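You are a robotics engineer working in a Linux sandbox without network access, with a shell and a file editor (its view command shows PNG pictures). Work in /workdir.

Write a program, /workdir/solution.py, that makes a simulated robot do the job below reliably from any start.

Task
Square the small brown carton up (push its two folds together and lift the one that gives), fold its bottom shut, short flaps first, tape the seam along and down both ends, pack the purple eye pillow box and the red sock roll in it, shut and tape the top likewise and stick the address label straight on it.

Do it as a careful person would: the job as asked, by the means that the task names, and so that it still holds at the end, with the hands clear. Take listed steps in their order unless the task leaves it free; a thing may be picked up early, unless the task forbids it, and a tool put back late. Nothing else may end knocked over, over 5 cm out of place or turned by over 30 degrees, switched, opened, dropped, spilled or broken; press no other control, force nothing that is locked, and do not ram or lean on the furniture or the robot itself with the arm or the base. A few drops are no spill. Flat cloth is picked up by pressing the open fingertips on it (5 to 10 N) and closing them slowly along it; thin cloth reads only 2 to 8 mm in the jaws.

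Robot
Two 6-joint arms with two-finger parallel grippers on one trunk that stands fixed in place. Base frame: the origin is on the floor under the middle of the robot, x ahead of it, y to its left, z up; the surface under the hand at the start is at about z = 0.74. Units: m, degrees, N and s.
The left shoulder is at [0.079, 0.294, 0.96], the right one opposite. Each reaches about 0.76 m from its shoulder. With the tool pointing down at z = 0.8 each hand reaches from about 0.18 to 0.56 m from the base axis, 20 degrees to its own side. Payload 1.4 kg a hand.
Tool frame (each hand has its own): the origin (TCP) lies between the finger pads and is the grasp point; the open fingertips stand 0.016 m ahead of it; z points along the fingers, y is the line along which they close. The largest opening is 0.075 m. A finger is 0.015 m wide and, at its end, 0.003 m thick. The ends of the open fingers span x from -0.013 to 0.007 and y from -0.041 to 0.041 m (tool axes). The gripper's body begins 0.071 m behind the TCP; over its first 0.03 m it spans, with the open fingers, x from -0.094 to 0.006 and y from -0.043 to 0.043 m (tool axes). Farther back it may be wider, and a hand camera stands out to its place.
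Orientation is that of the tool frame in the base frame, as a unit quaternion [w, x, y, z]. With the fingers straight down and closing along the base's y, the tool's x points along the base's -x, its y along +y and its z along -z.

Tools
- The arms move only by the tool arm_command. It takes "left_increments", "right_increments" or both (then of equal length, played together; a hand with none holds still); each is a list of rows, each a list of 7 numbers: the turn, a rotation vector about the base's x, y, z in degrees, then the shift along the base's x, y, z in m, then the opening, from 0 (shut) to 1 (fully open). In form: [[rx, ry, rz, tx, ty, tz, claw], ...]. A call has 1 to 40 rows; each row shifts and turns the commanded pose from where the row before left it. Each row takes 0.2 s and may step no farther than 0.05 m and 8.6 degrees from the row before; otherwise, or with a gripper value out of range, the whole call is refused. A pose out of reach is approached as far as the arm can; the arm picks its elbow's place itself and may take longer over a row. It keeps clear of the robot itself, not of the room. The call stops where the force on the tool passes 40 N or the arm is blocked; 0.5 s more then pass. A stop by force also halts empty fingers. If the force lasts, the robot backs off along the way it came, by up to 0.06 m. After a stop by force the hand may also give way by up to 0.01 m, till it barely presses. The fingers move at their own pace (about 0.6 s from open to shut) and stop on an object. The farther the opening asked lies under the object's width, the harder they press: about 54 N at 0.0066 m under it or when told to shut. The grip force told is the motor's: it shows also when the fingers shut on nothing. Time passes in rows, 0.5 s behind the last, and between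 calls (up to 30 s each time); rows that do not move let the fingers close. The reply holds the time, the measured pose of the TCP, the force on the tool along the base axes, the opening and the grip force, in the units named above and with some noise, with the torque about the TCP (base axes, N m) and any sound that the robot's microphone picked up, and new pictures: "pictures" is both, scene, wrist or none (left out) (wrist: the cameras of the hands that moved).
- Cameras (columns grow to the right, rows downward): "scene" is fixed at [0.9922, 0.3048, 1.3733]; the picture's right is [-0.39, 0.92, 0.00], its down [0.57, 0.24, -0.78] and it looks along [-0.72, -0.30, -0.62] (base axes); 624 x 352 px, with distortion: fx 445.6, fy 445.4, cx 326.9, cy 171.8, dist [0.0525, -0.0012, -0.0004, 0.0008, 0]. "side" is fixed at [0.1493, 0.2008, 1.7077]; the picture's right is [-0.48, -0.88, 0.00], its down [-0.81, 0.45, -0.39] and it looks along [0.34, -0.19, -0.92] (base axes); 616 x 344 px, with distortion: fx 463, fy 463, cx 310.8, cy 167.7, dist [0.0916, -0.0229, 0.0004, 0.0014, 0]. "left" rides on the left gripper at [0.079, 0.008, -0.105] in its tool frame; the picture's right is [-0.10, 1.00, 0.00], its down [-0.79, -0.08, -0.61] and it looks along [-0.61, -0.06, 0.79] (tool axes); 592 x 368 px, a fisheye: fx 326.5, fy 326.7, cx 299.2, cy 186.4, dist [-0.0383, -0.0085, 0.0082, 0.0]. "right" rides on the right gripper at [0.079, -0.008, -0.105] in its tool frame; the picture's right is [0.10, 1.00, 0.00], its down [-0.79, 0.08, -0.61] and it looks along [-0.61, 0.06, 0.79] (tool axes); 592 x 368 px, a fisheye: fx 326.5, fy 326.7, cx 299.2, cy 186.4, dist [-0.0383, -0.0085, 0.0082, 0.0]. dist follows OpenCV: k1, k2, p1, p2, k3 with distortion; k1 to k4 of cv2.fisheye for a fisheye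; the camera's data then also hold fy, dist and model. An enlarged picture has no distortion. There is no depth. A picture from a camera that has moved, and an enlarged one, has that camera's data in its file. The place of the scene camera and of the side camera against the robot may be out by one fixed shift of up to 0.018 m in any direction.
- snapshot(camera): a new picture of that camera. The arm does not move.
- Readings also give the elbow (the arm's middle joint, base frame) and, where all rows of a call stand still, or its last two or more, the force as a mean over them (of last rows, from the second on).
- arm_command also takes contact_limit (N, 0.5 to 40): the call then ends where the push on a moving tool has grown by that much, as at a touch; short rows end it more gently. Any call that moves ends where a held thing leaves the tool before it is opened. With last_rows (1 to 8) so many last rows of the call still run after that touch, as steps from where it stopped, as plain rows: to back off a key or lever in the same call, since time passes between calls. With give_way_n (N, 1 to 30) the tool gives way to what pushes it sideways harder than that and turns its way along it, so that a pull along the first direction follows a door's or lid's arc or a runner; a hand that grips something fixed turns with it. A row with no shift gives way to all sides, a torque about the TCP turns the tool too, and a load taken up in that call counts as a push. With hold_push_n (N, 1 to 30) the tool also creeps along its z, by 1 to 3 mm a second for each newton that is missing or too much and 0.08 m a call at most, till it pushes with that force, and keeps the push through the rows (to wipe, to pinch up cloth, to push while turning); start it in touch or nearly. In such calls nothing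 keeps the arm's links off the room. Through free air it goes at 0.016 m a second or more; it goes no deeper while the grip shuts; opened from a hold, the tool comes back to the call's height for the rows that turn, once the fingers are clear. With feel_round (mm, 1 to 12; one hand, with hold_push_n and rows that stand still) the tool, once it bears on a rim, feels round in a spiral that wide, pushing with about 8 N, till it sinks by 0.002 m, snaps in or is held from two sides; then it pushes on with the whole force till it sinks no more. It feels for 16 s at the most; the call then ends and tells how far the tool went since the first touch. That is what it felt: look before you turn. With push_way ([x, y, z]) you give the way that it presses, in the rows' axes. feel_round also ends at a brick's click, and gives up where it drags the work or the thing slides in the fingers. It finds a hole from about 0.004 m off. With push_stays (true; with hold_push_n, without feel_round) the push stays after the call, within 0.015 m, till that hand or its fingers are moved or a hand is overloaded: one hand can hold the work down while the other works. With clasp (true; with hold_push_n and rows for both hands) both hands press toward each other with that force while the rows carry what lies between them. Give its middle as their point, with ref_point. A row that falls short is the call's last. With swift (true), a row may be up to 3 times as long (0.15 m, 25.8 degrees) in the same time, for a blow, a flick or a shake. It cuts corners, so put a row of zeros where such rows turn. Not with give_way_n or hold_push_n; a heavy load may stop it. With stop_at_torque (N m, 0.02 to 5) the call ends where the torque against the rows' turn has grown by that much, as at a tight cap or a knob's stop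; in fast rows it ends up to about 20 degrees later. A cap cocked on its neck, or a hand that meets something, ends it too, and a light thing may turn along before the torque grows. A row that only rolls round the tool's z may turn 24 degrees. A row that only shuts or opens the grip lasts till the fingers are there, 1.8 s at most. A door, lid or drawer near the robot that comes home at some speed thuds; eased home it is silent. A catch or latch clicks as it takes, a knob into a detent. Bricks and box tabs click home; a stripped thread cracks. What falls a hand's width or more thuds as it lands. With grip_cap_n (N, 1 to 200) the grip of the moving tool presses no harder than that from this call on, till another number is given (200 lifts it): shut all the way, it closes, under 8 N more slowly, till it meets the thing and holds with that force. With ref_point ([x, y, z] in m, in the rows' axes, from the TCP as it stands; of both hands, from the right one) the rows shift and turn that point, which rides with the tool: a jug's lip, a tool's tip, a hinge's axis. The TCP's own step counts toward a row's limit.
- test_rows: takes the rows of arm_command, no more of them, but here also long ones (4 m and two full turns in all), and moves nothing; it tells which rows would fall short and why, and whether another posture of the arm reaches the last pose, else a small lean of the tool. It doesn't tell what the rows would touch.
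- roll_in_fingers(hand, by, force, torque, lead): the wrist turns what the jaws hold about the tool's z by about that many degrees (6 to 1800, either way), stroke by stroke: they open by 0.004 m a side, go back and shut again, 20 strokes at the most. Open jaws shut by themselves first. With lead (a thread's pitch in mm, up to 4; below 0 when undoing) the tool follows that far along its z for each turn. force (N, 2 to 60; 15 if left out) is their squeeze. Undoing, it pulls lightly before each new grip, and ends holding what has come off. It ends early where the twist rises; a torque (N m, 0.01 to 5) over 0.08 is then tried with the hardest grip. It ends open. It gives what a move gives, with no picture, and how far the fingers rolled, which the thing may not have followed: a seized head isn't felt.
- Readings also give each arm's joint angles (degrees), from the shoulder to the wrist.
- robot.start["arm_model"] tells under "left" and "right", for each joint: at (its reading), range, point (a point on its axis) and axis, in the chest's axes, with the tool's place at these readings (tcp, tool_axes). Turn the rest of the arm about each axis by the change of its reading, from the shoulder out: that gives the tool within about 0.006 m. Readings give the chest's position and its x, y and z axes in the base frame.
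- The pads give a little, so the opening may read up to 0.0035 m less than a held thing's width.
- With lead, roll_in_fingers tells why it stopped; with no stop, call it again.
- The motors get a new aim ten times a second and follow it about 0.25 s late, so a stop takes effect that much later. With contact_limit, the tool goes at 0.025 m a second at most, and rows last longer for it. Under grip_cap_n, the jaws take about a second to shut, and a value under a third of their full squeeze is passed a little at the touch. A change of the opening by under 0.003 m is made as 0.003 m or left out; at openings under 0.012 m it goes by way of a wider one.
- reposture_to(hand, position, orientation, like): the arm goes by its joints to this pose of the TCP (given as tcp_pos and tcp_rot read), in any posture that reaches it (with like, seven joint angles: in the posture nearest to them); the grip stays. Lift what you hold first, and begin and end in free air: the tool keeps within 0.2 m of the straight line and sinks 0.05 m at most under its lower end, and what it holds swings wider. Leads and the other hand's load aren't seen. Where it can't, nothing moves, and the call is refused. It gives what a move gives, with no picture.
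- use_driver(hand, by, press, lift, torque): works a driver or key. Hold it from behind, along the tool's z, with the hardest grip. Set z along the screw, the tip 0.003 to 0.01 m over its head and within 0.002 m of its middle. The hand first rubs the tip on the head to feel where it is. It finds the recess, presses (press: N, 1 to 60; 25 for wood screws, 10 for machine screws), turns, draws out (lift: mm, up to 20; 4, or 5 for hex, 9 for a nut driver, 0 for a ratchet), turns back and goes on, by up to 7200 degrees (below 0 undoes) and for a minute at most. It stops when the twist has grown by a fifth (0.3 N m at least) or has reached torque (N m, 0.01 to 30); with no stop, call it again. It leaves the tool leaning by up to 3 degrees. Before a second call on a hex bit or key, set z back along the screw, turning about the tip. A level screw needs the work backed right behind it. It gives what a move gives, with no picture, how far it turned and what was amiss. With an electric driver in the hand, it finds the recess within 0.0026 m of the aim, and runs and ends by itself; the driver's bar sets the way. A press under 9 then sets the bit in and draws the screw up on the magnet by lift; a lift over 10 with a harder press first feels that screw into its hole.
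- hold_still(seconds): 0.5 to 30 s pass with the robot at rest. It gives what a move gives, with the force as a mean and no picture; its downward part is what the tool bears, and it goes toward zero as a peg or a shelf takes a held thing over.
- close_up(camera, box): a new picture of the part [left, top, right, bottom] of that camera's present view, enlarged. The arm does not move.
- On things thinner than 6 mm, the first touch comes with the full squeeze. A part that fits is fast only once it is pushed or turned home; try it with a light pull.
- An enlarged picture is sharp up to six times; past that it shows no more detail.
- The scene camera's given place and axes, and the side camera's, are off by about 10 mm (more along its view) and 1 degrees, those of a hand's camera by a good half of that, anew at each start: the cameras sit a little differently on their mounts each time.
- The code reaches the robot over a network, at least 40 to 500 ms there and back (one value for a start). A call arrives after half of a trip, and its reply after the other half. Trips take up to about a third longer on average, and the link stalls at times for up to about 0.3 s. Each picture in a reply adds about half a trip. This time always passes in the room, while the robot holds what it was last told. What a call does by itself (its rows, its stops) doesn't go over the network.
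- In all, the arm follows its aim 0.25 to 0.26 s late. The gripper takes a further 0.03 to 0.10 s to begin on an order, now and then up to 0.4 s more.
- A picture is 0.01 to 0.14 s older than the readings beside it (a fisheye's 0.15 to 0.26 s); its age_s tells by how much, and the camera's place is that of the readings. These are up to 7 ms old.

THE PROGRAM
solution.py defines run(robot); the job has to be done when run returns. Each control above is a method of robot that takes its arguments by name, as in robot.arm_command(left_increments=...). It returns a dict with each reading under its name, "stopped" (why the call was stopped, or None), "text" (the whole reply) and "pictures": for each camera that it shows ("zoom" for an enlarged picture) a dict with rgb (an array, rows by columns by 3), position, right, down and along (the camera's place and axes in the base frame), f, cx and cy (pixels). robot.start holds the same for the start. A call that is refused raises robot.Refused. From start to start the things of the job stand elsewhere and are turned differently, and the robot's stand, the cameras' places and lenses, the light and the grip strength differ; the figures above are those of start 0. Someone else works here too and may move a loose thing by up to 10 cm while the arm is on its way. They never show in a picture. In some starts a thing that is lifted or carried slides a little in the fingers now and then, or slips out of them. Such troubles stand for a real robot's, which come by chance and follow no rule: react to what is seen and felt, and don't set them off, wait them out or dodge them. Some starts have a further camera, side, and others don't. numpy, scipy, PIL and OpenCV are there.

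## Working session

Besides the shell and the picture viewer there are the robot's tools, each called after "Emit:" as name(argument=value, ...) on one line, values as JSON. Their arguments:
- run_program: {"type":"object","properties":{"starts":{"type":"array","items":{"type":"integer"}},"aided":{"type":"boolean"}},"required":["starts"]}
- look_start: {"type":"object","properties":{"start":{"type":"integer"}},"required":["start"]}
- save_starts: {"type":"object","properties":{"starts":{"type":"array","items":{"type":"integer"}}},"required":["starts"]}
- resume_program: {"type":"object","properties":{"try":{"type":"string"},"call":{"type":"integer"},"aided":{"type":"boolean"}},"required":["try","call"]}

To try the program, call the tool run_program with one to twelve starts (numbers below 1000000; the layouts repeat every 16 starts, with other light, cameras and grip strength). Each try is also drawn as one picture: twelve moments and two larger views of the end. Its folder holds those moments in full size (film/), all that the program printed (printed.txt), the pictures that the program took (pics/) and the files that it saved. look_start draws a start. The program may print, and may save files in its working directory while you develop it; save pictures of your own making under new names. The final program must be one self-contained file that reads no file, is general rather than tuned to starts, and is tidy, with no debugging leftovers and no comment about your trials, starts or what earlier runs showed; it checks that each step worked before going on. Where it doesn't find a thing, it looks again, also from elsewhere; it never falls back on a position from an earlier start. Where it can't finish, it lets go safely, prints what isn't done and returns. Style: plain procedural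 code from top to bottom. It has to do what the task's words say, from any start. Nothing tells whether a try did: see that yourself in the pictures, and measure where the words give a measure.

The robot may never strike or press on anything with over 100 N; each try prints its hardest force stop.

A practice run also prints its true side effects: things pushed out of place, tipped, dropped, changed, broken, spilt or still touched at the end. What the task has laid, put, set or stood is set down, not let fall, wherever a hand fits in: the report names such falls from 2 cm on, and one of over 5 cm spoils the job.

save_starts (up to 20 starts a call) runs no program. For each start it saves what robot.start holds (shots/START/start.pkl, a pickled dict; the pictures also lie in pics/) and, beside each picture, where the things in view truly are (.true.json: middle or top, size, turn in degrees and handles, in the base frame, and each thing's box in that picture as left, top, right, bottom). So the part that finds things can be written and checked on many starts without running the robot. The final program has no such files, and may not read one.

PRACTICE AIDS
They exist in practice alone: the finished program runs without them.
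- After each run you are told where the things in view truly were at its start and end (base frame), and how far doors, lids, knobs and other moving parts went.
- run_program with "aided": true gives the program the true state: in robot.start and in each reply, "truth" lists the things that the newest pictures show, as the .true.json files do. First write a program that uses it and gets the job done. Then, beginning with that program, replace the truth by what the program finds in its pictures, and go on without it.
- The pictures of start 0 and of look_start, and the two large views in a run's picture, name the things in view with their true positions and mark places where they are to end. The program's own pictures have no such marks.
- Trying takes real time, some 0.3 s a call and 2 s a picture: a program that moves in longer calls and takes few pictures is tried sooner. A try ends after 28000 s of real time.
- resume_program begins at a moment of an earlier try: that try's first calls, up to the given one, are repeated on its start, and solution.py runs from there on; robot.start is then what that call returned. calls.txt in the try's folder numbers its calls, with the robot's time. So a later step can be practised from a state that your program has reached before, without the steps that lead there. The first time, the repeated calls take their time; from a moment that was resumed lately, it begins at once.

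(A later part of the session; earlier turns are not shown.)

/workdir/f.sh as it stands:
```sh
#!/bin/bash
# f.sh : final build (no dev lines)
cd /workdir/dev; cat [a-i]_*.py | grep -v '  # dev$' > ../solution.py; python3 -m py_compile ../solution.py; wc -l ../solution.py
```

View /workdir/runs/122_start143/film.png

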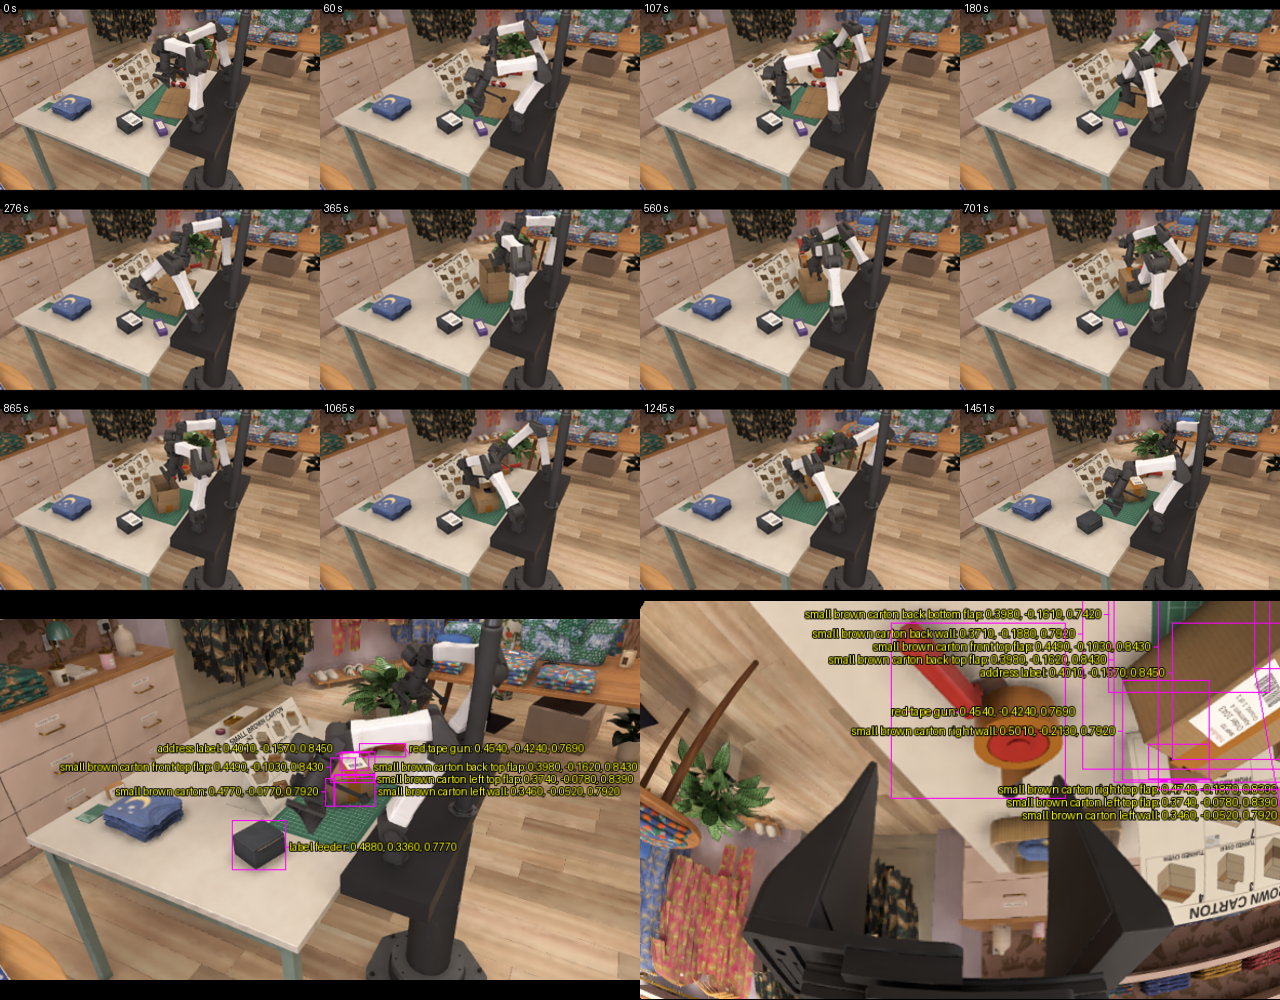

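```bash
cd /workdir; ./f.sh; python3 dev/lint.py; grep -n "truth" solution.py | head; ls runs/122_start143 runs/122_start143/film; cat dev/dbg.py | head -80
```

```text
2507 ../solution.py
unused ['run'] dup []
undefined []
{'camera side': 2}
['print(f"Not done as asked: the label is on, but {abs(x[2]):.0f} degrees askew.")', 'print(f"Not done, as {why}: {\', \'.join(what for what, _ in STEPS[n:])}.")', 'print("Not done: taking the hands away.")']
longest 150 0
runs/122_start143:
back.pkl
box.pkl
calls.txt
clear.pkl
film
film.png
label.pkl
log.txt
pics
printed.txt
ready.pkl
shut1.pkl
shut2.pkl
sock.pkl
solution.py
stood.pkl
tape1.pkl
tape2.pkl
turned.pkl
v_c01.pkl
v_c02.pkl
v_c03.pkl
v_c04.pkl
v_c05.pkl
v_c06.pkl
v_c07.pkl
v_c08.pkl
v_c09.pkl
v_c10.pkl
v_c11.pkl
v_c12.pkl
v_c13.pkl
v_c14.pkl
v_c15.pkl
v_c16.pkl
v_c17.pkl
v_c18.pkl
v_c19.pkl
v_c20.pkl
v_c21.pkl
v_c22.pkl
v_c23.pkl
v_c24.pkl
v_h01gun.pkl
v_h02gun.pkl
v_h03sock.pkl
v_h04sock.pkl
v_h05sock.pkl
v_h06gun.pkl
v_h07gun.pkl
v_h08box.pkl
v_h09box.pkl
v_h10box.pkl
v_h11box.pkl
v_h12sock.pkl
v_h13sock.pkl
v_h14sock.pkl
v_h15sock.pkl
v_h16sock.pkl
v_h17gun.pkl
v_h18gun.pkl
v_h19label.pkl
v_h20label.pkl
v_h21gun.pkl
v_h22gun.pkl
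v_pbox.pkl
v_psock.pkl
v_t0.pkl
v_t1.pkl
z_label.png
z_sock.png
z_tape1.png
z_tape2.png

runs/122_start143/film:
00_0s.png
01_60s.png
02_107s.png
03_180s.png
04_276s.png
05_365s.png
06_560s.png
07_701s.png
08_865s.png
09_1065s.png
10_1245s.png
11_1451s.png


# ---- development helpers
import pickle, time
from PIL import Image
np.set_printoptions(precision=4, suppress=True, linewidth=200)
def shot(name, cam, box=None):
    r = S['robot'].snapshot(camera=cam) if box is None else S['robot'].close_up(camera=cam, box=[int(b) for b in box])
    p = dict(list(r['pictures'].values())[0])
    Image.fromarray(p['rgb']).save(f'z_{name}.png')
    S['truth'] = r.get('truth')
    pickle.dump(dict(pic=p, reply={k: v for k, v in S['reply'].items() if k != 'pictures'}, truth=r.get('truth')), open(f'z_{name}.pkl', 'wb'))
    return p
def cam0(cam):
    if 'cams' not in S: S['cams'] = {}
    if cam not in S['cams']:
        S['cams'][cam] = S['robot'].start.get('pictures', {}).get(cam) or S['robot'].snapshot(camera=cam)['pictures'][cam]
    return S['cams'][cam]
def zoom(name, cam, centre, half):
    p = cam0(cam); T = camera_pose(p)
    c = project(p, T, np.array(centre, float)); h = half * p['f'] / np.linalg.norm(np.array(centre) - T[:3, 3])
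    H, W = p['rgb'].shape[:2]
    return shot(name, cam, [max(0, c[0] - h), max(0, c[1] - h), min(W, c[0] + h), min(H, c[1] + h)])
def truth(name):
    for t in S.get('truth') or []:
        if t['name'].endswith(name): return t
def angles():
    out = []
    for t in S.get('truth') or []:
        n = t['name'].replace('small brown carton', 'C')
        if 'now' in t: out.append(''.join(w[0] for w in n.split()[1:]) + '=%.0f' % t['now'])
        elif n == 'C': out.insert(0, 'C %s yaw %s tilt %s' % (t['centre'], t['yaw'], t['tilt']))
    return ' '.join(out[:1] + sorted(out[1:]))
def say(tag, *hands):
    r = S['reply']
    for h in hands:
        M, G = tool(h), S['goal'][h]
        print(tag, h[0], 't', r['time'], 'p', M[:3, 3], 'err', ((M[:3, 3] - G[:3, 3]) * 1000).round(1), round(gap(M, G)[1], 1), 'F', r[h + '_wrist_force'], 'w', r[h + '_grip_width'], 'm %.0f' % joints(h, M)[1], (r['stopped'] or '')[:90])
def log(*a):
    with open('log.txt', 'a') as f: f.write(' '.join(str(x) for x in a) + '\n')
print = log if not globals().get('OFFLINE') else print

def true_place():
    S['truth'] = S['robot'].start['truth']
    b = truth('back wall'); c = truth('back top flap')['centre']; a = truth('left wall')['centre']
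    d = np.array(a) - b['centre']; yaw = math.degrees(math.atan2(d[1], d[0])) - 90
    m = np.array(b['centre']) + unit(d * (1, 1, 0)) * 0.075
    return vec(m[0], m[1], yaw)
def save_state(name='state'):
    pickle.dump({k: v for k, v in S.items() if k not in ('robot', 'views', 'cams')} | {'reply': {k: v for k, v in S['reply'].items() if k != 'pictures'}}, open(name + '.pkl', 'wb'))

def load_state(robot, path):
    S.clear(); S.update(pickle.load(open('/workdir/runs/' + path + '.pkl', 'rb'))); S['robot'] = Seen(robot)
    if 'left_tcp_pos' in robot.start: S['reply'] = robot.start
    S.setdefault('push', {h: (TIP, np.zeros(3)) for h in SIGN}); S.setdefault('weight', {h: (TIP, np.zeros(3)) for h in SIGN})
    S.setdefault('heard',[]); S.setdefault('looking',set()); S.setdefault('astray',set()); S.setdefault('held', {h: None for h in SIGN})
    if 'drag' not in S:
        S['drag'] = {}; S['lead'] = {}; S['told'] = {}; take_stock(SIGN)
def draw_fit(v, slabs, C=None, inner=True, name=None):
    C = v['C'] if C is None else C
    im = v['pic']['rgb'].copy(); hid = v['hidden'] > 0; im[hid] = im[hid] // 4 * 3 + np.uint8([0, 0, 50])
    e = find_edges(v, C, slabs, 3)
    if e:
        for f, n, o, w in zip(e['found'], e['normal'], e['offset'], e['weight']):
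            u = f - n * o; cv2.circle(im, (int(round(u[0])), int(round(u[1]))), 1, (0, 255, 0) if w > 0 and abs(o) < 1.8 else (255, 0, 0), -1)
    if name: Image.fromarray(im).save(f'z_{name}.png')
    return im
def keep_view(name, hand):
    v = look(hand); Image.fromarray(v['pic']['rgb']).save(f'z_{name}.png')
    pickle.dump(dict(pic=dict(v['pic']), C=v['C'], T=v['T'], q=v['q'], hand=hand), open(f'z_{name}.pkl', 'wb')); return v
def keep_zoom(name, hand, centre, half, aspect=0.65):
    p = cam0(hand); C = tool(hand) @ mount(hand, S['errors'][hand]); c = project(p, C, np.array(centre, float)); h = half * p['f'] / np.linalg.norm(centre - C[:3, 3])
    box = [int(x) for x in (max(0, c[0] - h), max(0, c[1] - h * aspect), min(591, c[0] + h), min(367, c[1] + h * aspect))]
    z = dict(list(S['robot'].close_up(camera=hand, box=box)['pictures'].values())[0]); Image.fromarray(z['rgb']).save(f'z_{name}.png')
    N = tool(hand) ; told = read_pose(S['reply'], hand) @ mount(hand, np.zeros(18))
    pickle.dump(dict(pic=z, C=C @ inv(told) @ camera_pose(z), T=N, hand=hand), open(f'z_{name}.pkl', 'wb'))
ROLLER_=vec(0.141,-0.0495,0)
NAMES=['front','left','back','right']
def true_carton(tr=None, quiet=True):
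    """(T, skew, flaps) from the truth of the scene and side cameras."""
```

Emit:
run_program(starts=[144,145,146,147,148,149,150,151,152,153,154,155], aided=false)

```text
start 144: the program ran to its end; ended at 1474 s after 751 calls; force stops 0; side effects: none; picture: runs/123_start144/film.png
truly, at the start (base frame, m): small brown carton middle [0.44, 0.015, 0.742], turned -90.0 degrees; purple eye pillow box middle [0.338, 0.28, 0.758], turned -84.0 degrees; small brown carton inside top [0.395, 0.015, 0.818], turned -90.0 degrees; red sock roll middle [0.37, -0.32, 0.76], turned -86.0 degrees; address label middle [0.52, 0.305, 0.815], turned -90.0 degrees; small brown carton back bottom flap middle [0.351, -0.135, 0.751], turned to 0.0 degrees (shut 90.0, open 0.0); small brown carton back wall middle [0.44, -0.135, 0.751], turned to 178.0 degrees (shut 90.0, open 0.0); small brown carton left bottom flap middle [0.355, 0.05, 0.748], turned to 0.0 degrees (shut 90.0, open 0.0); small brown carton front bottom flap middle [0.351, 0.015, 0.742], turned to 0.0 degrees (shut 90.0, open 0.0); small brown carton left wall middle [0.44, 0.05, 0.748], turned to 2.0 degrees (shut 90.0, open 0.0); label feeder middle [0.546, 0.305, 0.777], turned -90.0 degrees; small brown carton back top flap middle [0.529, -0.135, 0.751], turned to 0.0 degrees (shut 90.0, open 0.0); small brown carton left top flap middle [0.525, 0.05, 0.748], turned to 0.0 degrees (shut 90.0, open 0.0); small brown carton front top flap middle [0.529, 0.015, 0.742], turned to 0.0 degrees (shut 90.0, open 0.0); red tape gun middle [0.458, -0.448, 0.769], turned 5.0 degrees; carton leaflet middle [0.724, 0.02, 0.873], turned -90.0 degrees
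truly, at the end (base frame, m): small brown carton middle [0.48, -0.079, 0.792], turned -47.0 degrees; purple eye pillow box middle [0.422, -0.176, 0.765], turned -136.0 degrees; small brown carton inside top [0.425, -0.131, 0.748], turned -47.0 degrees; red sock roll middle [0.474, -0.131, 0.767], turned -126.0 degrees; address label middle [0.404, -0.157, 0.845], turned -135.0 degrees; small brown carton back wall middle [0.373, -0.189, 0.792], turned to 92.6 degrees (shut 90.0, open 0.0); small brown carton back top flap middle [0.401, -0.162, 0.843], turned to 90.2 degrees (shut 90.0, open 0.0); red tape gun middle [0.454, -0.446, 0.769], turned 4.0 degrees; small brown carton right top flap middle [0.476, -0.188, 0.839], turned to 89.9 degrees (shut 90.0, open 0.0); small brown carton right wall middle [0.503, -0.215, 0.792], turned to 87.4 degrees (shut 90.0, open 0.0); small brown carton back bottom flap middle [0.401, -0.162, 0.742], turned to 90.0 degrees (shut 90.0, open 0.0); label feeder middle [0.546, 0.305, 0.777], turned -90.0 degrees; small brown carton left top flap middle [0.377, -0.079, 0.839], turned to 89.9 degrees (shut 90.0, open 0.0); small brown carton front top flap middle [0.453, -0.105, 0.843], turned to 90.2 degrees (shut 90.0, open 0.0); small brown carton left wall middle [0.35, -0.052, 0.792], turned to 87.4 degrees (shut 90.0, open 0.0); small brown carton left bottom flap middle [0.377, -0.079, 0.745], turned to 89.7 degrees (shut 90.0, open 0.0)
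truly, parts that move: small brown carton back bottom flap turns from 90 (shut) to 0 (open) degrees: 0 at the start, -1.5 to 90.3 on the way, 90 at the end; small brown carton back wall turns from 90 (shut) to 0 (open) degrees: 178 at the start, 45 to 178 on the way, 92.6 at the end; small brown carton left bottom flap turns from 90 (shut) to 0 (open) degrees: 0 at the start, 0 to 150.6 on the way, 89.7 at the end; small brown carton front bottom flap turns from 90 (shut) to 0 (open) degrees: 0 at the start, 0 to 90.3 on the way, 90 at the end; small brown carton left wall turns from 90 (shut) to 0 (open) degrees: 2 at the start, 2 to 135 on the way, 87.4 at the end; small brown carton back top flap turns from 90 (shut) to 0 (open) degrees: 0 at the start, -1.4 to 90.3 on the way, 90.2 at the end; small brown carton left top flap turns from 90 (shut) to 0 (open) degrees: 0 at the start, 0 to 150.3 on the way, 89.9 at the end; small brown carton front top flap turns from 90 (shut) to 0 (open) degrees: 0 at the start, -0.2 to 90.3 on the way, 90.2 at the end

start 145: the program ran to its end; ended at 1403 s after 772 calls; force stops 0; side effects: none; picture: runs/123_start145/film.png
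truly, at the start (base frame, m): small brown carton middle [0.478, -0.006, 0.742], turned -100.0 degrees; purple eye pillow box middle [0.428, 0.217, 0.758], turned 174.0 degrees; small brown carton inside top [0.434, 0.002, 0.818], turned -100.0 degrees; red sock roll middle [0.425, -0.303, 0.76], turned -84.0 degrees; address label middle [0.576, 0.331, 0.815], turned -94.0 degrees; small brown carton back bottom flap middle [0.364, -0.138, 0.751], turned to 0.0 degrees (shut 90.0, open 0.0); small brown carton right bottom flap middle [0.362, -0.173, 0.744], turned to -0.0 degrees (shut 90.0, open 0.0); small brown carton front bottom flap middle [0.391, 0.01, 0.742], turned to 0.0 degrees (shut 90.0, open 0.0); small brown carton left bottom flap middle [0.401, 0.043, 0.748], turned to 0.0 degrees (shut 90.0, open 0.0); small brown carton back wall middle [0.452, -0.154, 0.751], turned to 178.0 degrees (shut 90.0, open 0.0); small brown carton left wall middle [0.484, 0.028, 0.748], turned to 2.0 degrees (shut 90.0, open 0.0); small brown carton back top flap middle [0.539, -0.169, 0.751], turned to 0.0 degrees (shut 90.0, open 0.0); small brown carton right top flap middle [0.529, -0.203, 0.744], turned to -0.0 degrees (shut 90.0, open 0.0); small brown carton front top flap middle [0.566, -0.022, 0.742], turned to 0.0 degrees (shut 90.0, open 0.0); small brown carton left top flap middle [0.568, 0.013, 0.748], turned to 0.0 degrees (shut 90.0, open 0.0); label feeder middle [0.602, 0.329, 0.777], turned -94.0 degrees
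truly, at the end (base frame, m): small brown carton middle [0.465, -0.077, 0.792], turned -45.0 degrees; purple eye pillow box middle [0.407, -0.178, 0.765], turned -133.0 degrees; small brown carton inside top [0.41, -0.131, 0.748], turned -45.0 degrees; address label middle [0.387, -0.158, 0.845], turned -134.0 degrees; small brown carton back wall middle [0.36, -0.19, 0.792], turned to 92.5 degrees (shut 90.0, open 0.0); small brown carton back top flap middle [0.387, -0.163, 0.843], turned to 90.2 degrees (shut 90.0, open 0.0); small brown carton right top flap middle [0.463, -0.187, 0.839], turned to 89.9 degrees (shut 90.0, open 0.0); small brown carton right wall middle [0.491, -0.213, 0.792], turned to 87.5 degrees (shut 90.0, open 0.0); small brown carton back bottom flap middle [0.387, -0.163, 0.742], turned to 90.0 degrees (shut 90.0, open 0.0); small brown carton left top flap middle [0.362, -0.08, 0.839], turned to 89.9 degrees (shut 90.0, open 0.0); small brown carton front top flap middle [0.437, -0.104, 0.843], turned to 90.2 degrees (shut 90.0, open 0.0); small brown carton left wall middle [0.334, -0.054, 0.792], turned to 87.5 degrees (shut 90.0, open 0.0); small brown carton left bottom flap middle [0.362, -0.08, 0.745], turned to 89.7 degrees (shut 90.0, open 0.0); label feeder middle [0.602, 0.329, 0.777], turned -94.0 degrees; small brown carton front bottom flap middle [0.438, -0.104, 0.742], turned to 90.0 degrees (shut 90.0, open 0.0)
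truly, parts that move: small brown carton back bottom flap turns from 90 (shut) to 0 (open) degrees: 0 at the start, -1.2 to 90.4 on the way, 90 at the end; small brown carton right bottom flap turns from 90 (shut) to 0 (open) degrees: -0 at the start, -0 to 156 on the way, 89.7 at the end; small brown carton front bottom flap turns from 90 (shut) to 0 (open) degrees: 0 at the start, 0 to 90.4 on the way, 90 at the end; small brown carton left bottom flap turns from 90 (shut) to 0 (open) degrees: 0 at the start, 0 to 152.2 on the way, 89.7 at the end; small brown carton back wall turns from 90 (shut) to 0 (open) degrees: 178 at the start, 45 to 178 on the way, 92.5 at the end; small brown carton left wall turns from 90 (shut) to 0 (open) degrees: 2 at the start, 2 to 135 on the way, 87.5 at the end; small brown carton back top flap turns from 90 (shut) to 0 (open) degrees: 0 at the start, -1.3 to 90.3 on the way, 90.2 at the end; small brown carton right top flap turns from 90 (shut) to 0 (open) degrees: -0 at the start, -0 to 126.7 on the way, 89.9 at the end

start 146: the program ran to its end; ended at 1474 s after 781 calls; force stops 0; side effects: none; picture: runs/123_start146/film.png
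truly, at the start (base frame, m): small brown carton middle [0.379, 0.129, 0.742], turned -89.0 degrees; purple eye pillow box middle [0.356, 0.341, 0.758], turned 92.0 degrees; small brown carton inside top [0.334, 0.128, 0.818], turned -89.0 degrees; red sock roll middle [0.371, -0.178, 0.76], turned -87.0 degrees; address label middle [0.5, 0.439, 0.815], turned -105.0 degrees; small brown carton back bottom flap middle [0.292, -0.022, 0.751], turned to 0.0 degrees (shut 90.0, open 0.0); small brown carton left bottom flap middle [0.294, 0.163, 0.748], turned to 0.0 degrees (shut 90.0, open 0.0); small brown carton left wall middle [0.379, 0.164, 0.748], turned to 2.0 degrees (shut 90.0, open 0.0); small brown carton back wall middle [0.381, -0.021, 0.751], turned to 178.0 degrees (shut 90.0, open 0.0); small brown carton front bottom flap middle [0.29, 0.128, 0.742], turned to 0.0 degrees (shut 90.0, open 0.0); small brown carton left top flap middle [0.464, 0.165, 0.748], turned to 0.0 degrees (shut 90.0, open 0.0); label feeder middle [0.525, 0.432, 0.777], turned -105.0 degrees; small brown carton back top flap middle [0.469, -0.02, 0.751], turned to 0.0 degrees (shut 90.0, open 0.0); small brown carton front top flap middle [0.468, 0.13, 0.742], turned to 0.0 degrees (shut 90.0, open 0.0)
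truly, at the end (base frame, m): small brown carton middle [0.471, -0.085, 0.792], turned -47.0 degrees; purple eye pillow box middle [0.411, -0.184, 0.765], turned 45.0 degrees; red sock roll middle [0.465, -0.145, 0.767], turned -135.0 degrees; address label middle [0.396, -0.168, 0.845], turned -135.0 degrees; small brown carton back wall middle [0.363, -0.194, 0.792], turned to 92.5 degrees (shut 90.0, open 0.0); small brown carton back top flap middle [0.391, -0.168, 0.843], turned to 90.2 degrees (shut 90.0, open 0.0); small brown carton right top flap middle [0.466, -0.194, 0.839], turned to 89.9 degrees (shut 90.0, open 0.0); label feeder middle [0.525, 0.432, 0.777], turned -106.0 degrees; small brown carton right wall middle [0.493, -0.221, 0.792], turned to 87.5 degrees (shut 90.0, open 0.0); small brown carton back bottom flap middle [0.391, -0.168, 0.742], turned to 90.0 degrees (shut 90.0, open 0.0); small brown carton left top flap middle [0.368, -0.084, 0.839], turned to 89.9 degrees (shut 90.0, open 0.0); small brown carton front top flap middle [0.443, -0.111, 0.843], turned to 90.2 degrees (shut 90.0, open 0.0); small brown carton left wall middle [0.341, -0.057, 0.792], turned to 87.5 degrees (shut 90.0, open 0.0); small brown carton left bottom flap middle [0.368, -0.084, 0.745], turned to 89.7 degrees (shut 90.0, open 0.0); red tape gun middle [0.565, -0.306, 0.769], turned 5.0 degrees; small brown carton front bottom flap middle [0.443, -0.111, 0.742], turned to 90.0 degrees (shut 90.0, open 0.0)
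truly, parts that move: small brown carton back bottom flap turns from 90 (shut) to 0 (open) degrees: 0 at the start, -2.7 to 90.3 on the way, 90 at the end; small brown carton left bottom flap turns from 90 (shut) to 0 (open) degrees: 0 at the start, 0 to 153.3 on the way, 89.7 at the end; small brown carton left wall turns from 90 (shut) to 0 (open) degrees: 2 at the start, 2 to 135 on the way, 87.5 at the end; small brown carton back wall turns from 90 (shut) to 0 (open) degrees: 178 at the start, 45 to 178 on the way, 92.5 at the end; small brown carton front bottom flap turns from 90 (shut) to 0 (open) degrees: 0 at the start, -1.6 to 90.4 on the way, 90 at the end; small brown carton left top flap turns from 90 (shut) to 0 (open) degrees: 0 at the start, 0 to 151.8 on the way, 89.9 at the end; small brown carton back top flap turns from 90 (shut) to 0 (open) degrees: 0 at the start, -1.4 to 90.3 on the way, 90.2 at the end; small brown carton front top flap turns from 90 (shut) to 0 (open) degrees: 0 at the start, -1.5 to 90.3 on the way, 90.2 at the end

start 147: the program ran to its end; ended at 1459 s after 809 calls; force stops 0; side effects: none; picture: runs/123_start147/film.png
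truly, at the start (base frame, m): purple eye pillow box middle [0.367, 0.347, 0.758], turned -47.0 degrees; small brown carton inside top [0.387, 0.155, 0.818], turned -114.0 degrees; red sock roll middle [0.464, -0.202, 0.76], turned -94.0 degrees; address label middle [0.542, 0.448, 0.815], turned -113.0 degrees; small brown carton back bottom flap middle [0.285, 0.036, 0.751], turned to 0.0 degrees (shut 90.0, open 0.0); small brown carton back wall middle [0.367, 0.0, 0.751], turned to 178.0 degrees (shut 90.0, open 0.0); small brown carton left bottom flap middle [0.364, 0.203, 0.748], turned to 0.0 degrees (shut 90.0, open 0.0); small brown carton back top flap middle [0.448, -0.036, 0.751], turned to 0.0 degrees (shut 90.0, open 0.0); small brown carton front bottom flap middle [0.346, 0.173, 0.742], turned to 0.0 degrees (shut 90.0, open 0.0); label feeder middle [0.566, 0.438, 0.777], turned -113.0 degrees; small brown carton left wall middle [0.442, 0.169, 0.748], turned to 2.0 degrees (shut 90.0, open 0.0); small brown carton front top flap middle [0.509, 0.101, 0.742], turned to 0.0 degrees (shut 90.0, open 0.0); small brown carton left top flap middle [0.519, 0.134, 0.748], turned to 0.0 degrees (shut 90.0, open 0.0)
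truly, at the end (base frame, m): small brown carton middle [0.477, -0.078, 0.792], turned -46.0 degrees; purple eye pillow box middle [0.42, -0.176, 0.765], turned -136.0 degrees; red sock roll middle [0.473, -0.135, 0.767], turned -131.0 degrees; address label middle [0.396, -0.16, 0.846], turned -136.0 degrees; small brown carton back wall middle [0.371, -0.189, 0.792], turned to 92.6 degrees (shut 90.0, open 0.0); small brown carton back top flap middle [0.398, -0.163, 0.843], turned to 90.2 degrees (shut 90.0, open 0.0); small brown carton right top flap middle [0.474, -0.188, 0.839], turned to 89.9 degrees (shut 90.0, open 0.0); red tape gun middle [0.493, -0.373, 0.769], turned 5.0 degrees; small brown carton right wall middle [0.501, -0.214, 0.792], turned to 87.4 degrees (shut 90.0, open 0.0); small brown carton back bottom flap middle [0.398, -0.162, 0.742], turned to 90.0 degrees (shut 90.0, open 0.0); small brown carton left top flap middle [0.374, -0.079, 0.839], turned to 89.9 degrees (shut 90.0, open 0.0); label feeder middle [0.566, 0.438, 0.777], turned -113.0 degrees; small brown carton front top flap middle [0.449, -0.104, 0.843], turned to 90.2 degrees (shut 90.0, open 0.0); small brown carton left wall middle [0.346, -0.053, 0.792], turned to 87.4 degrees (shut 90.0, open 0.0); small brown carton left bottom flap middle [0.374, -0.079, 0.746], turned to 89.9 degrees (shut 90.0, open 0.0); small brown carton front bottom flap middle [0.449, -0.104, 0.742], turned to 90.0 degrees (shut 90.0, open 0.0)
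truly, parts that move: small brown carton back bottom flap turns from 90 (shut) to 0 (open) degrees: 0 at the start, -2.3 to 90.4 on the way, 90 at the end; small brown carton back wall turns from 90 (shut) to 0 (open) degrees: 178 at the start, 45 to 178 on the way, 92.6 at the end; small brown carton left bottom flap turns from 90 (shut) to 0 (open) degrees: 0 at the start, 0 to 161.3 on the way, 89.9 at the end; small brown carton back top flap turns from 90 (shut) to 0 (open) degrees: 0 at the start, -1 to 90.3 on the way, 90.2 at the end; small brown carton front bottom flap turns from 90 (shut) to 0 (open) degrees: 0 at the start, 0 to 90.4 on the way, 90 at the end; small brown carton left wall turns from 90 (shut) to 0 (open) degrees: 2 at the start, 2 to 135 on the way, 87.4 at the end; small brown carton front top flap turns from 90 (shut) to 0 (open) degrees: 0 at the start, -2.6 to 90.3 on the way, 90.2 at the end; small brown carton left top flap turns from 90 (shut) to 0 (open) degrees: 0 at the start, 0 to 150.6 on the way, 89.9 at the end

start 148: the program ran to its end; ended at 1377 s after 769 calls; force stops 0; side effects: none; picture: runs/123_start148/film.png
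truly, at the start (base frame, m): small brown carton middle [0.44, 0.015, 0.742], turned -90.0 degrees; purple eye pillow box middle [0.398, 0.298, 0.758], turned -106.0 degrees; small brown carton inside top [0.395, 0.015, 0.818], turned -90.0 degrees; red sock roll middle [0.37, -0.32, 0.76], turned -86.0 degrees; address label middle [0.52, 0.305, 0.815], turned -90.0 degrees; small brown carton left bottom flap middle [0.355, 0.05, 0.748], turned to 0.0 degrees (shut 90.0, open 0.0); small brown carton back bottom flap middle [0.351, -0.135, 0.751], turned to 0.0 degrees (shut 90.0, open 0.0); small brown carton front bottom flap middle [0.351, 0.015, 0.742], turned to 0.0 degrees (shut 90.0, open 0.0); small brown carton left wall middle [0.44, 0.05, 0.748], turned to 2.0 degrees (shut 90.0, open 0.0); small brown carton right bottom flap middle [0.355, -0.17, 0.744], turned to -0.0 degrees (shut 90.0, open 0.0); label feeder middle [0.546, 0.305, 0.777], turned -90.0 degrees; small brown carton back wall middle [0.44, -0.135, 0.751], turned to 178.0 degrees (shut 90.0, open 0.0); small brown carton left top flap middle [0.525, 0.05, 0.748], turned to 0.0 degrees (shut 90.0, open 0.0); small brown carton right wall middle [0.44, -0.17, 0.744], turned to 2.0 degrees (shut 90.0, open 0.0); small brown carton front top flap middle [0.529, 0.015, 0.742], turned to 0.0 degrees (shut 90.0, open 0.0); small brown carton back top flap middle [0.529, -0.135, 0.751], turned to 0.0 degrees (shut 90.0, open 0.0)
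truly, at the end (base frame, m): small brown carton middle [0.468, -0.077, 0.792], turned -48.0 degrees; purple eye pillow box middle [0.408, -0.173, 0.765], turned -135.0 degrees; small brown carton inside top [0.411, -0.128, 0.748], turned -48.0 degrees; red sock roll middle [0.465, -0.135, 0.767], turned -135.0 degrees; address label middle [0.388, -0.154, 0.846], turned -137.0 degrees; small brown carton back wall middle [0.358, -0.185, 0.792], turned to 92.5 degrees (shut 90.0, open 0.0); small brown carton back top flap middle [0.387, -0.159, 0.843], turned to 90.2 degrees (shut 90.0, open 0.0); red tape gun middle [0.455, -0.448, 0.769], turned 6.0 degrees; small brown carton right top flap middle [0.462, -0.186, 0.839], turned to 89.9 degrees (shut 90.0, open 0.0); small brown carton right wall middle [0.488, -0.213, 0.792], turned to 87.5 degrees (shut 90.0, open 0.0); small brown carton back bottom flap middle [0.387, -0.159, 0.742], turned to 90.0 degrees (shut 90.0, open 0.0); small brown carton left top flap middle [0.365, -0.075, 0.839], turned to 89.9 degrees (shut 90.0, open 0.0); label feeder middle [0.546, 0.305, 0.777], turned -90.0 degrees; small brown carton front top flap middle [0.44, -0.102, 0.843], turned to 90.2 degrees (shut 90.0, open 0.0); small brown carton left wall middle [0.338, -0.048, 0.792], turned to 87.5 degrees (shut 90.0, open 0.0); small brown carton left bottom flap middle [0.365, -0.075, 0.745], turned to 89.7 degrees (shut 90.0, open 0.0)
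truly, parts that move: small brown carton left bottom flap turns from 90 (shut) to 0 (open) degrees: 0 at the start, 0 to 153.4 on the way, 89.7 at the end; small brown carton back bottom flap turns from 90 (shut) to 0 (open) degrees: 0 at the start, -1.9 to 90.3 on the way, 90 at the end; small brown carton front bottom flap turns from 90 (shut) to 0 (open) degrees: 0 at the start, 0 to 90.3 on the way, 90 at the end; small brown carton left wall turns from 90 (shut) to 0 (open) degrees: 2 at the start, 2 to 135 on the way, 87.5 at the end; small brown carton right bottom flap turns from 90 (shut) to 0 (open) degrees: -0 at the start, -0 to 153.2 on the way, 89.7 at the end; small brown carton back wall turns from 90 (shut) to 0 (open) degrees: 178 at the start, 45 to 178 on the way, 92.5 at the end; small brown carton left top flap turns from 90 (shut) to 0 (open) degrees: 0 at the start, 0 to 150.2 on the way, 89.9 at the end; small brown carton right wall turns from 90 (shut) to 0 (open) degrees: 2 at the start, 2 to 135 on the way, 87.5 at the end

start 149: the program ran to its end; ended at 1463 s after 832 calls; force stops 0; side effects: none; picture: runs/123_start149/film.png
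truly, at the start (base frame, m): small brown carton middle [0.486, 0.078, 0.742], turned -99.0 degrees; purple eye pillow box middle [0.43, 0.283, 0.758], turned -180.0 degrees; small brown carton inside top [0.442, 0.085, 0.818], turned -99.0 degrees; red sock roll middle [0.439, -0.249, 0.76], turned -108.0 degrees; address label middle [0.526, 0.343, 0.815], turned -80.0 degrees; small brown carton left bottom flap middle [0.407, 0.126, 0.748], turned to 0.0 degrees (shut 90.0, open 0.0); small brown carton back bottom flap middle [0.375, -0.057, 0.751], turned to 0.0 degrees (shut 90.0, open 0.0); label feeder middle [0.552, 0.348, 0.777], turned -80.0 degrees; small brown carton right bottom flap middle [0.374, -0.092, 0.744], turned to -0.0 degrees (shut 90.0, open 0.0); small brown carton front bottom flap middle [0.398, 0.091, 0.742], turned to 0.0 degrees (shut 90.0, open 0.0); small brown carton left wall middle [0.491, 0.112, 0.748], turned to 2.0 degrees (shut 90.0, open 0.0); small brown carton back wall middle [0.463, -0.07, 0.751], turned to 178.0 degrees (shut 90.0, open 0.0); small brown carton right wall middle [0.458, -0.105, 0.744], turned to 2.0 degrees (shut 90.0, open 0.0); small brown carton left top flap middle [0.575, 0.099, 0.748], turned to 0.0 degrees (shut 90.0, open 0.0); small brown carton front top flap middle [0.574, 0.064, 0.742], turned to 0.0 degrees (shut 90.0, open 0.0); small brown carton back top flap middle [0.551, -0.084, 0.751], turned to 0.0 degrees (shut 90.0, open 0.0)
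truly, at the end (base frame, m): small brown carton middle [0.515, -0.079, 0.792], turned -48.0 degrees; purple eye pillow box middle [0.454, -0.178, 0.765], turned 43.0 degrees; red sock roll middle [0.509, -0.139, 0.767], turned -138.0 degrees; address label middle [0.429, -0.157, 0.846], turned -138.0 degrees; small brown carton back wall middle [0.405, -0.187, 0.792], turned to 92.4 degrees (shut 90.0, open 0.0); small brown carton back top flap middle [0.433, -0.161, 0.843], turned to 90.2 degrees (shut 90.0, open 0.0); small brown carton right top flap middle [0.508, -0.188, 0.839], turned to 89.9 degrees (shut 90.0, open 0.0); label feeder middle [0.552, 0.348, 0.777], turned -80.0 degrees; small brown carton back bottom flap middle [0.433, -0.161, 0.742], turned to 90.0 degrees (shut 90.0, open 0.0); small brown carton left top flap middle [0.411, -0.077, 0.839], turned to 91.0 degrees (shut 90.0, open 0.0); small brown carton right wall middle [0.535, -0.216, 0.792], turned to 87.6 degrees (shut 90.0, open 0.0); small brown carton front top flap middle [0.486, -0.105, 0.843], turned to 90.2 degrees (shut 90.0, open 0.0); small brown carton left wall middle [0.384, -0.05, 0.792], turned to 87.6 degrees (shut 90.0, open 0.0); small brown carton left bottom flap middle [0.411, -0.077, 0.745], turned to 89.7 degrees (shut 90.0, open 0.0); small brown carton front bottom flap middle [0.486, -0.105, 0.742], turned to 90.0 degrees (shut 90.0, open 0.0); red tape gun middle [0.624, -0.426, 0.769], turned 8.0 degrees
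truly, parts that move: small brown carton left bottom flap turns from 90 (shut) to 0 (open) degrees: 0 at the start, 0 to 154.6 on the way, 89.7 at the end; small brown carton back bottom flap turns from 90 (shut) to 0 (open) degrees: 0 at the start, -0.6 to 90.3 on the way, 90 at the end; small brown carton right bottom flap turns from 90 (shut) to 0 (open) degrees: -0 at the start, -0 to 153.9 on the way, 89.7 at the end; small brown carton front bottom flap turns from 90 (shut) to 0 (open) degrees: 0 at the start, 0 to 90.4 on the way, 90 at the end; small brown carton left wall turns from 90 (shut) to 0 (open) degrees: 2 at the start, 2 to 135 on the way, 87.6 at the end; small brown carton back wall turns from 90 (shut) to 0 (open) degrees: 178 at the start, 45 to 178 on the way, 92.4 at the end; small brown carton right wall turns from 90 (shut) to 0 (open) degrees: 2 at the start, 2 to 135 on the way, 87.6 at the end; small brown carton left top flap turns from 90 (shut) to 0 (open) degrees: 0 at the start, 0 to 154.7 on the way, 91 at the end

start 150: the program ran to its end; ended at 1256 s after 829 calls; force stops 0; side effects: none; picture: runs/123_start150/film.png
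truly, at the start (base frame, m): small brown carton middle [0.44, 0.065, 0.742], turned -90.0 degrees; purple eye pillow box middle [0.333, 0.355, 0.758], turned 143.0 degrees; small brown carton inside top [0.395, 0.065, 0.818], turned -90.0 degrees; red sock roll middle [0.353, -0.266, 0.76], turned -105.0 degrees; address label middle [0.52, 0.355, 0.815], turned -90.0 degrees; small brown carton back bottom flap middle [0.351, -0.085, 0.751], turned to 0.0 degrees (shut 90.0, open 0.0); small brown carton right bottom flap middle [0.355, -0.12, 0.744], turned to -0.0 degrees (shut 90.0, open 0.0); small brown carton front bottom flap middle [0.351, 0.065, 0.742], turned to 0.0 degrees (shut 90.0, open 0.0); small brown carton left bottom flap middle [0.355, 0.1, 0.748], turned to 0.0 degrees (shut 90.0, open 0.0); small brown carton back wall middle [0.44, -0.085, 0.751], turned to 178.0 degrees (shut 90.0, open 0.0); small brown carton right wall middle [0.44, -0.12, 0.744], turned to 2.0 degrees (shut 90.0, open 0.0); small brown carton left wall middle [0.44, 0.1, 0.748], turned to 2.0 degrees (shut 90.0, open 0.0); label feeder middle [0.546, 0.355, 0.777], turned -90.0 degrees; small brown carton back top flap middle [0.529, -0.085, 0.751], turned to 0.0 degrees (shut 90.0, open 0.0); small brown carton right top flap middle [0.525, -0.12, 0.744], turned to -0.0 degrees (shut 90.0, open 0.0); small brown carton left top flap middle [0.525, 0.1, 0.748], turned to 0.0 degrees (shut 90.0, open 0.0)
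truly, at the end (base frame, m): purple eye pillow box middle [0.411, -0.188, 0.765], turned 40.0 degrees; red sock roll middle [0.465, -0.145, 0.767], turned -131.0 degrees; address label middle [0.395, -0.161, 0.845], turned -137.0 degrees; small brown carton back wall middle [0.366, -0.195, 0.792], turned to 92.5 degrees (shut 90.0, open 0.0); small brown carton back top flap middle [0.394, -0.17, 0.843], turned to 90.3 degrees (shut 90.0, open 0.0); red tape gun middle [0.455, -0.399, 0.769], turned 5.0 degrees; small brown carton right top flap middle [0.469, -0.198, 0.839], turned to 90.0 degrees (shut 90.0, open 0.0); label feeder middle [0.546, 0.355, 0.777], turned -90.0 degrees; small brown carton right wall middle [0.496, -0.225, 0.792], turned to 87.5 degrees (shut 90.0, open 0.0); small brown carton back bottom flap middle [0.394, -0.17, 0.742], turned to 90.0 degrees (shut 90.0, open 0.0); small brown carton left top flap middle [0.373, -0.086, 0.839], turned to 90.0 degrees (shut 90.0, open 0.0); small brown carton front top flap middle [0.448, -0.114, 0.843], turned to 90.3 degrees (shut 90.0, open 0.0); small brown carton left wall middle [0.346, -0.058, 0.792], turned to 87.5 degrees (shut 90.0, open 0.0); small brown carton left bottom flap middle [0.373, -0.086, 0.745], turned to 89.7 degrees (shut 90.0, open 0.0); small brown carton front bottom flap middle [0.448, -0.114, 0.742], turned to 90.0 degrees (shut 90.0, open 0.0)
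truly, parts that move: small brown carton back bottom flap turns from 90 (shut) to 0 (open) degrees: 0 at the start, -1 to 90.3 on the way, 90 at the end; small brown carton right bottom flap turns from 90 (shut) to 0 (open) degrees: -0 at the start, -0 to 155.5 on the way, 89.7 at the end; small brown carton front bottom flap turns from 90 (shut) to 0 (open) degrees: 0 at the start, 0 to 90.4 on the way, 90 at the end; small brown carton left bottom flap turns from 90 (shut) to 0 (open) degrees: 0 at the start, 0 to 155.8 on the way, 89.7 at the end; small brown carton back wall turns from 90 (shut) to 0 (open) degrees: 178 at the start, 45 to 178 on the way, 92.5 at the end; small brown carton right wall turns from 90 (shut) to 0 (open) degrees: 2 at the start, 2 to 135 on the way, 87.5 at the end; small brown carton left wall turns from 90 (shut) to 0 (open) degrees: 2 at the start, 2 to 135 on the way, 87.5 at the end; small brown carton back top flap turns from 90 (shut) to 0 (open) degrees: 0 at the start, -1.4 to 90.3 on the way, 90.3 at the end

start 151: the program ran to its end; ended at 1311 s after 806 calls; force stops 0; side effects: none; picture: runs/123_start151/film.png
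truly, at the start (base frame, m): purple eye pillow box middle [0.538, 0.474, 0.758], turned 68.0 degrees; small brown carton inside top [0.507, 0.189, 0.818], turned -109.0 degrees; red sock roll middle [0.504, -0.164, 0.76], turned -109.0 degrees; address label middle [0.683, 0.474, 0.815], turned -86.0 degrees; small brown carton back bottom flap middle [0.416, 0.062, 0.751], turned to 0.0 degrees (shut 90.0, open 0.0); small brown carton back wall middle [0.499, 0.033, 0.751], turned to 178.0 degrees (shut 90.0, open 0.0); small brown carton left bottom flap middle [0.48, 0.236, 0.748], turned to 0.0 degrees (shut 90.0, open 0.0); small brown carton front bottom flap middle [0.465, 0.204, 0.742], turned to 0.0 degrees (shut 90.0, open 0.0); small brown carton left wall middle [0.56, 0.208, 0.748], turned to 2.0 degrees (shut 90.0, open 0.0); small brown carton back top flap middle [0.583, 0.004, 0.751], turned to 0.0 degrees (shut 90.0, open 0.0)
truly, at the end (base frame, m): small brown carton middle [0.518, -0.075, 0.792], turned -47.0 degrees; purple eye pillow box middle [0.46, -0.171, 0.765], turned 47.0 degrees; red sock roll middle [0.513, -0.126, 0.767], turned 47.0 degrees; address label middle [0.432, -0.15, 0.845], turned -137.0 degrees; small brown carton back wall middle [0.409, -0.184, 0.792], turned to 92.5 degrees (shut 90.0, open 0.0); small brown carton back top flap middle [0.437, -0.158, 0.843], turned to 90.2 degrees (shut 90.0, open 0.0); small brown carton right top flap middle [0.512, -0.185, 0.839], turned to 89.9 degrees (shut 90.0, open 0.0); small brown carton back bottom flap middle [0.437, -0.158, 0.742], turned to 90.0 degrees (shut 90.0, open 0.0); small brown carton left top flap middle [0.414, -0.074, 0.839], turned to 89.9 degrees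 (shut 90.0, open 0.0); small brown carton right wall middle [0.539, -0.212, 0.792], turned to 87.5 degrees (shut 90.0, open 0.0); small brown carton front top flap middle [0.489, -0.101, 0.843], turned to 90.2 degrees (shut 90.0, open 0.0); small brown carton left wall middle [0.387, -0.047, 0.792], turned to 87.5 degrees (shut 90.0, open 0.0); red tape gun middle [0.589, -0.336, 0.769], turned 4.0 degrees; small brown carton left bottom flap middle [0.414, -0.074, 0.745], turned to 89.7 degrees (shut 90.0, open 0.0); small brown carton front bottom flap middle [0.489, -0.101, 0.742], turned to 90.0 degrees (shut 90.0, open 0.0)
truly, parts that move: small brown carton back bottom flap turns from 90 (shut) to 0 (open) degrees: 0 at the start, -1.2 to 90.3 on the way, 90 at the end; small brown carton back wall turns from 90 (shut) to 0 (open) degrees: 178 at the start, 45 to 178 on the way, 92.5 at the end; small brown carton left bottom flap turns from 90 (shut) to 0 (open) degrees: 0 at the start, 0 to 154.9 on the way, 89.7 at the end; small brown carton front bottom flap turns from 90 (shut) to 0 (open) degrees: 0 at the start, 0 to 90.3 on the way, 90 at the end; small brown carton left wall turns from 90 (shut) to 0 (open) degrees: 2 at the start, 2 to 135 on the way, 87.5 at the end; small brown carton back top flap turns from 90 (shut) to 0 (open) degrees: 0 at the start, -1.2 to 90.3 on the way, 90.2 at the end; small brown carton right bottom flap turns from 90 (shut) to 0 (open) degrees: -0 at the start, -0 to 151.6 on the way, 89.7 at the end; small brown carton right wall turns from 90 (shut) to 0 (open) degrees: 2 at the start, 2 to 91.9 on the way, 87.5 at the end

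start 152: the program ran to its end; ended at 1487 s after 999 calls; force stops 0; side effects: none; picture: runs/123_start152/film.png
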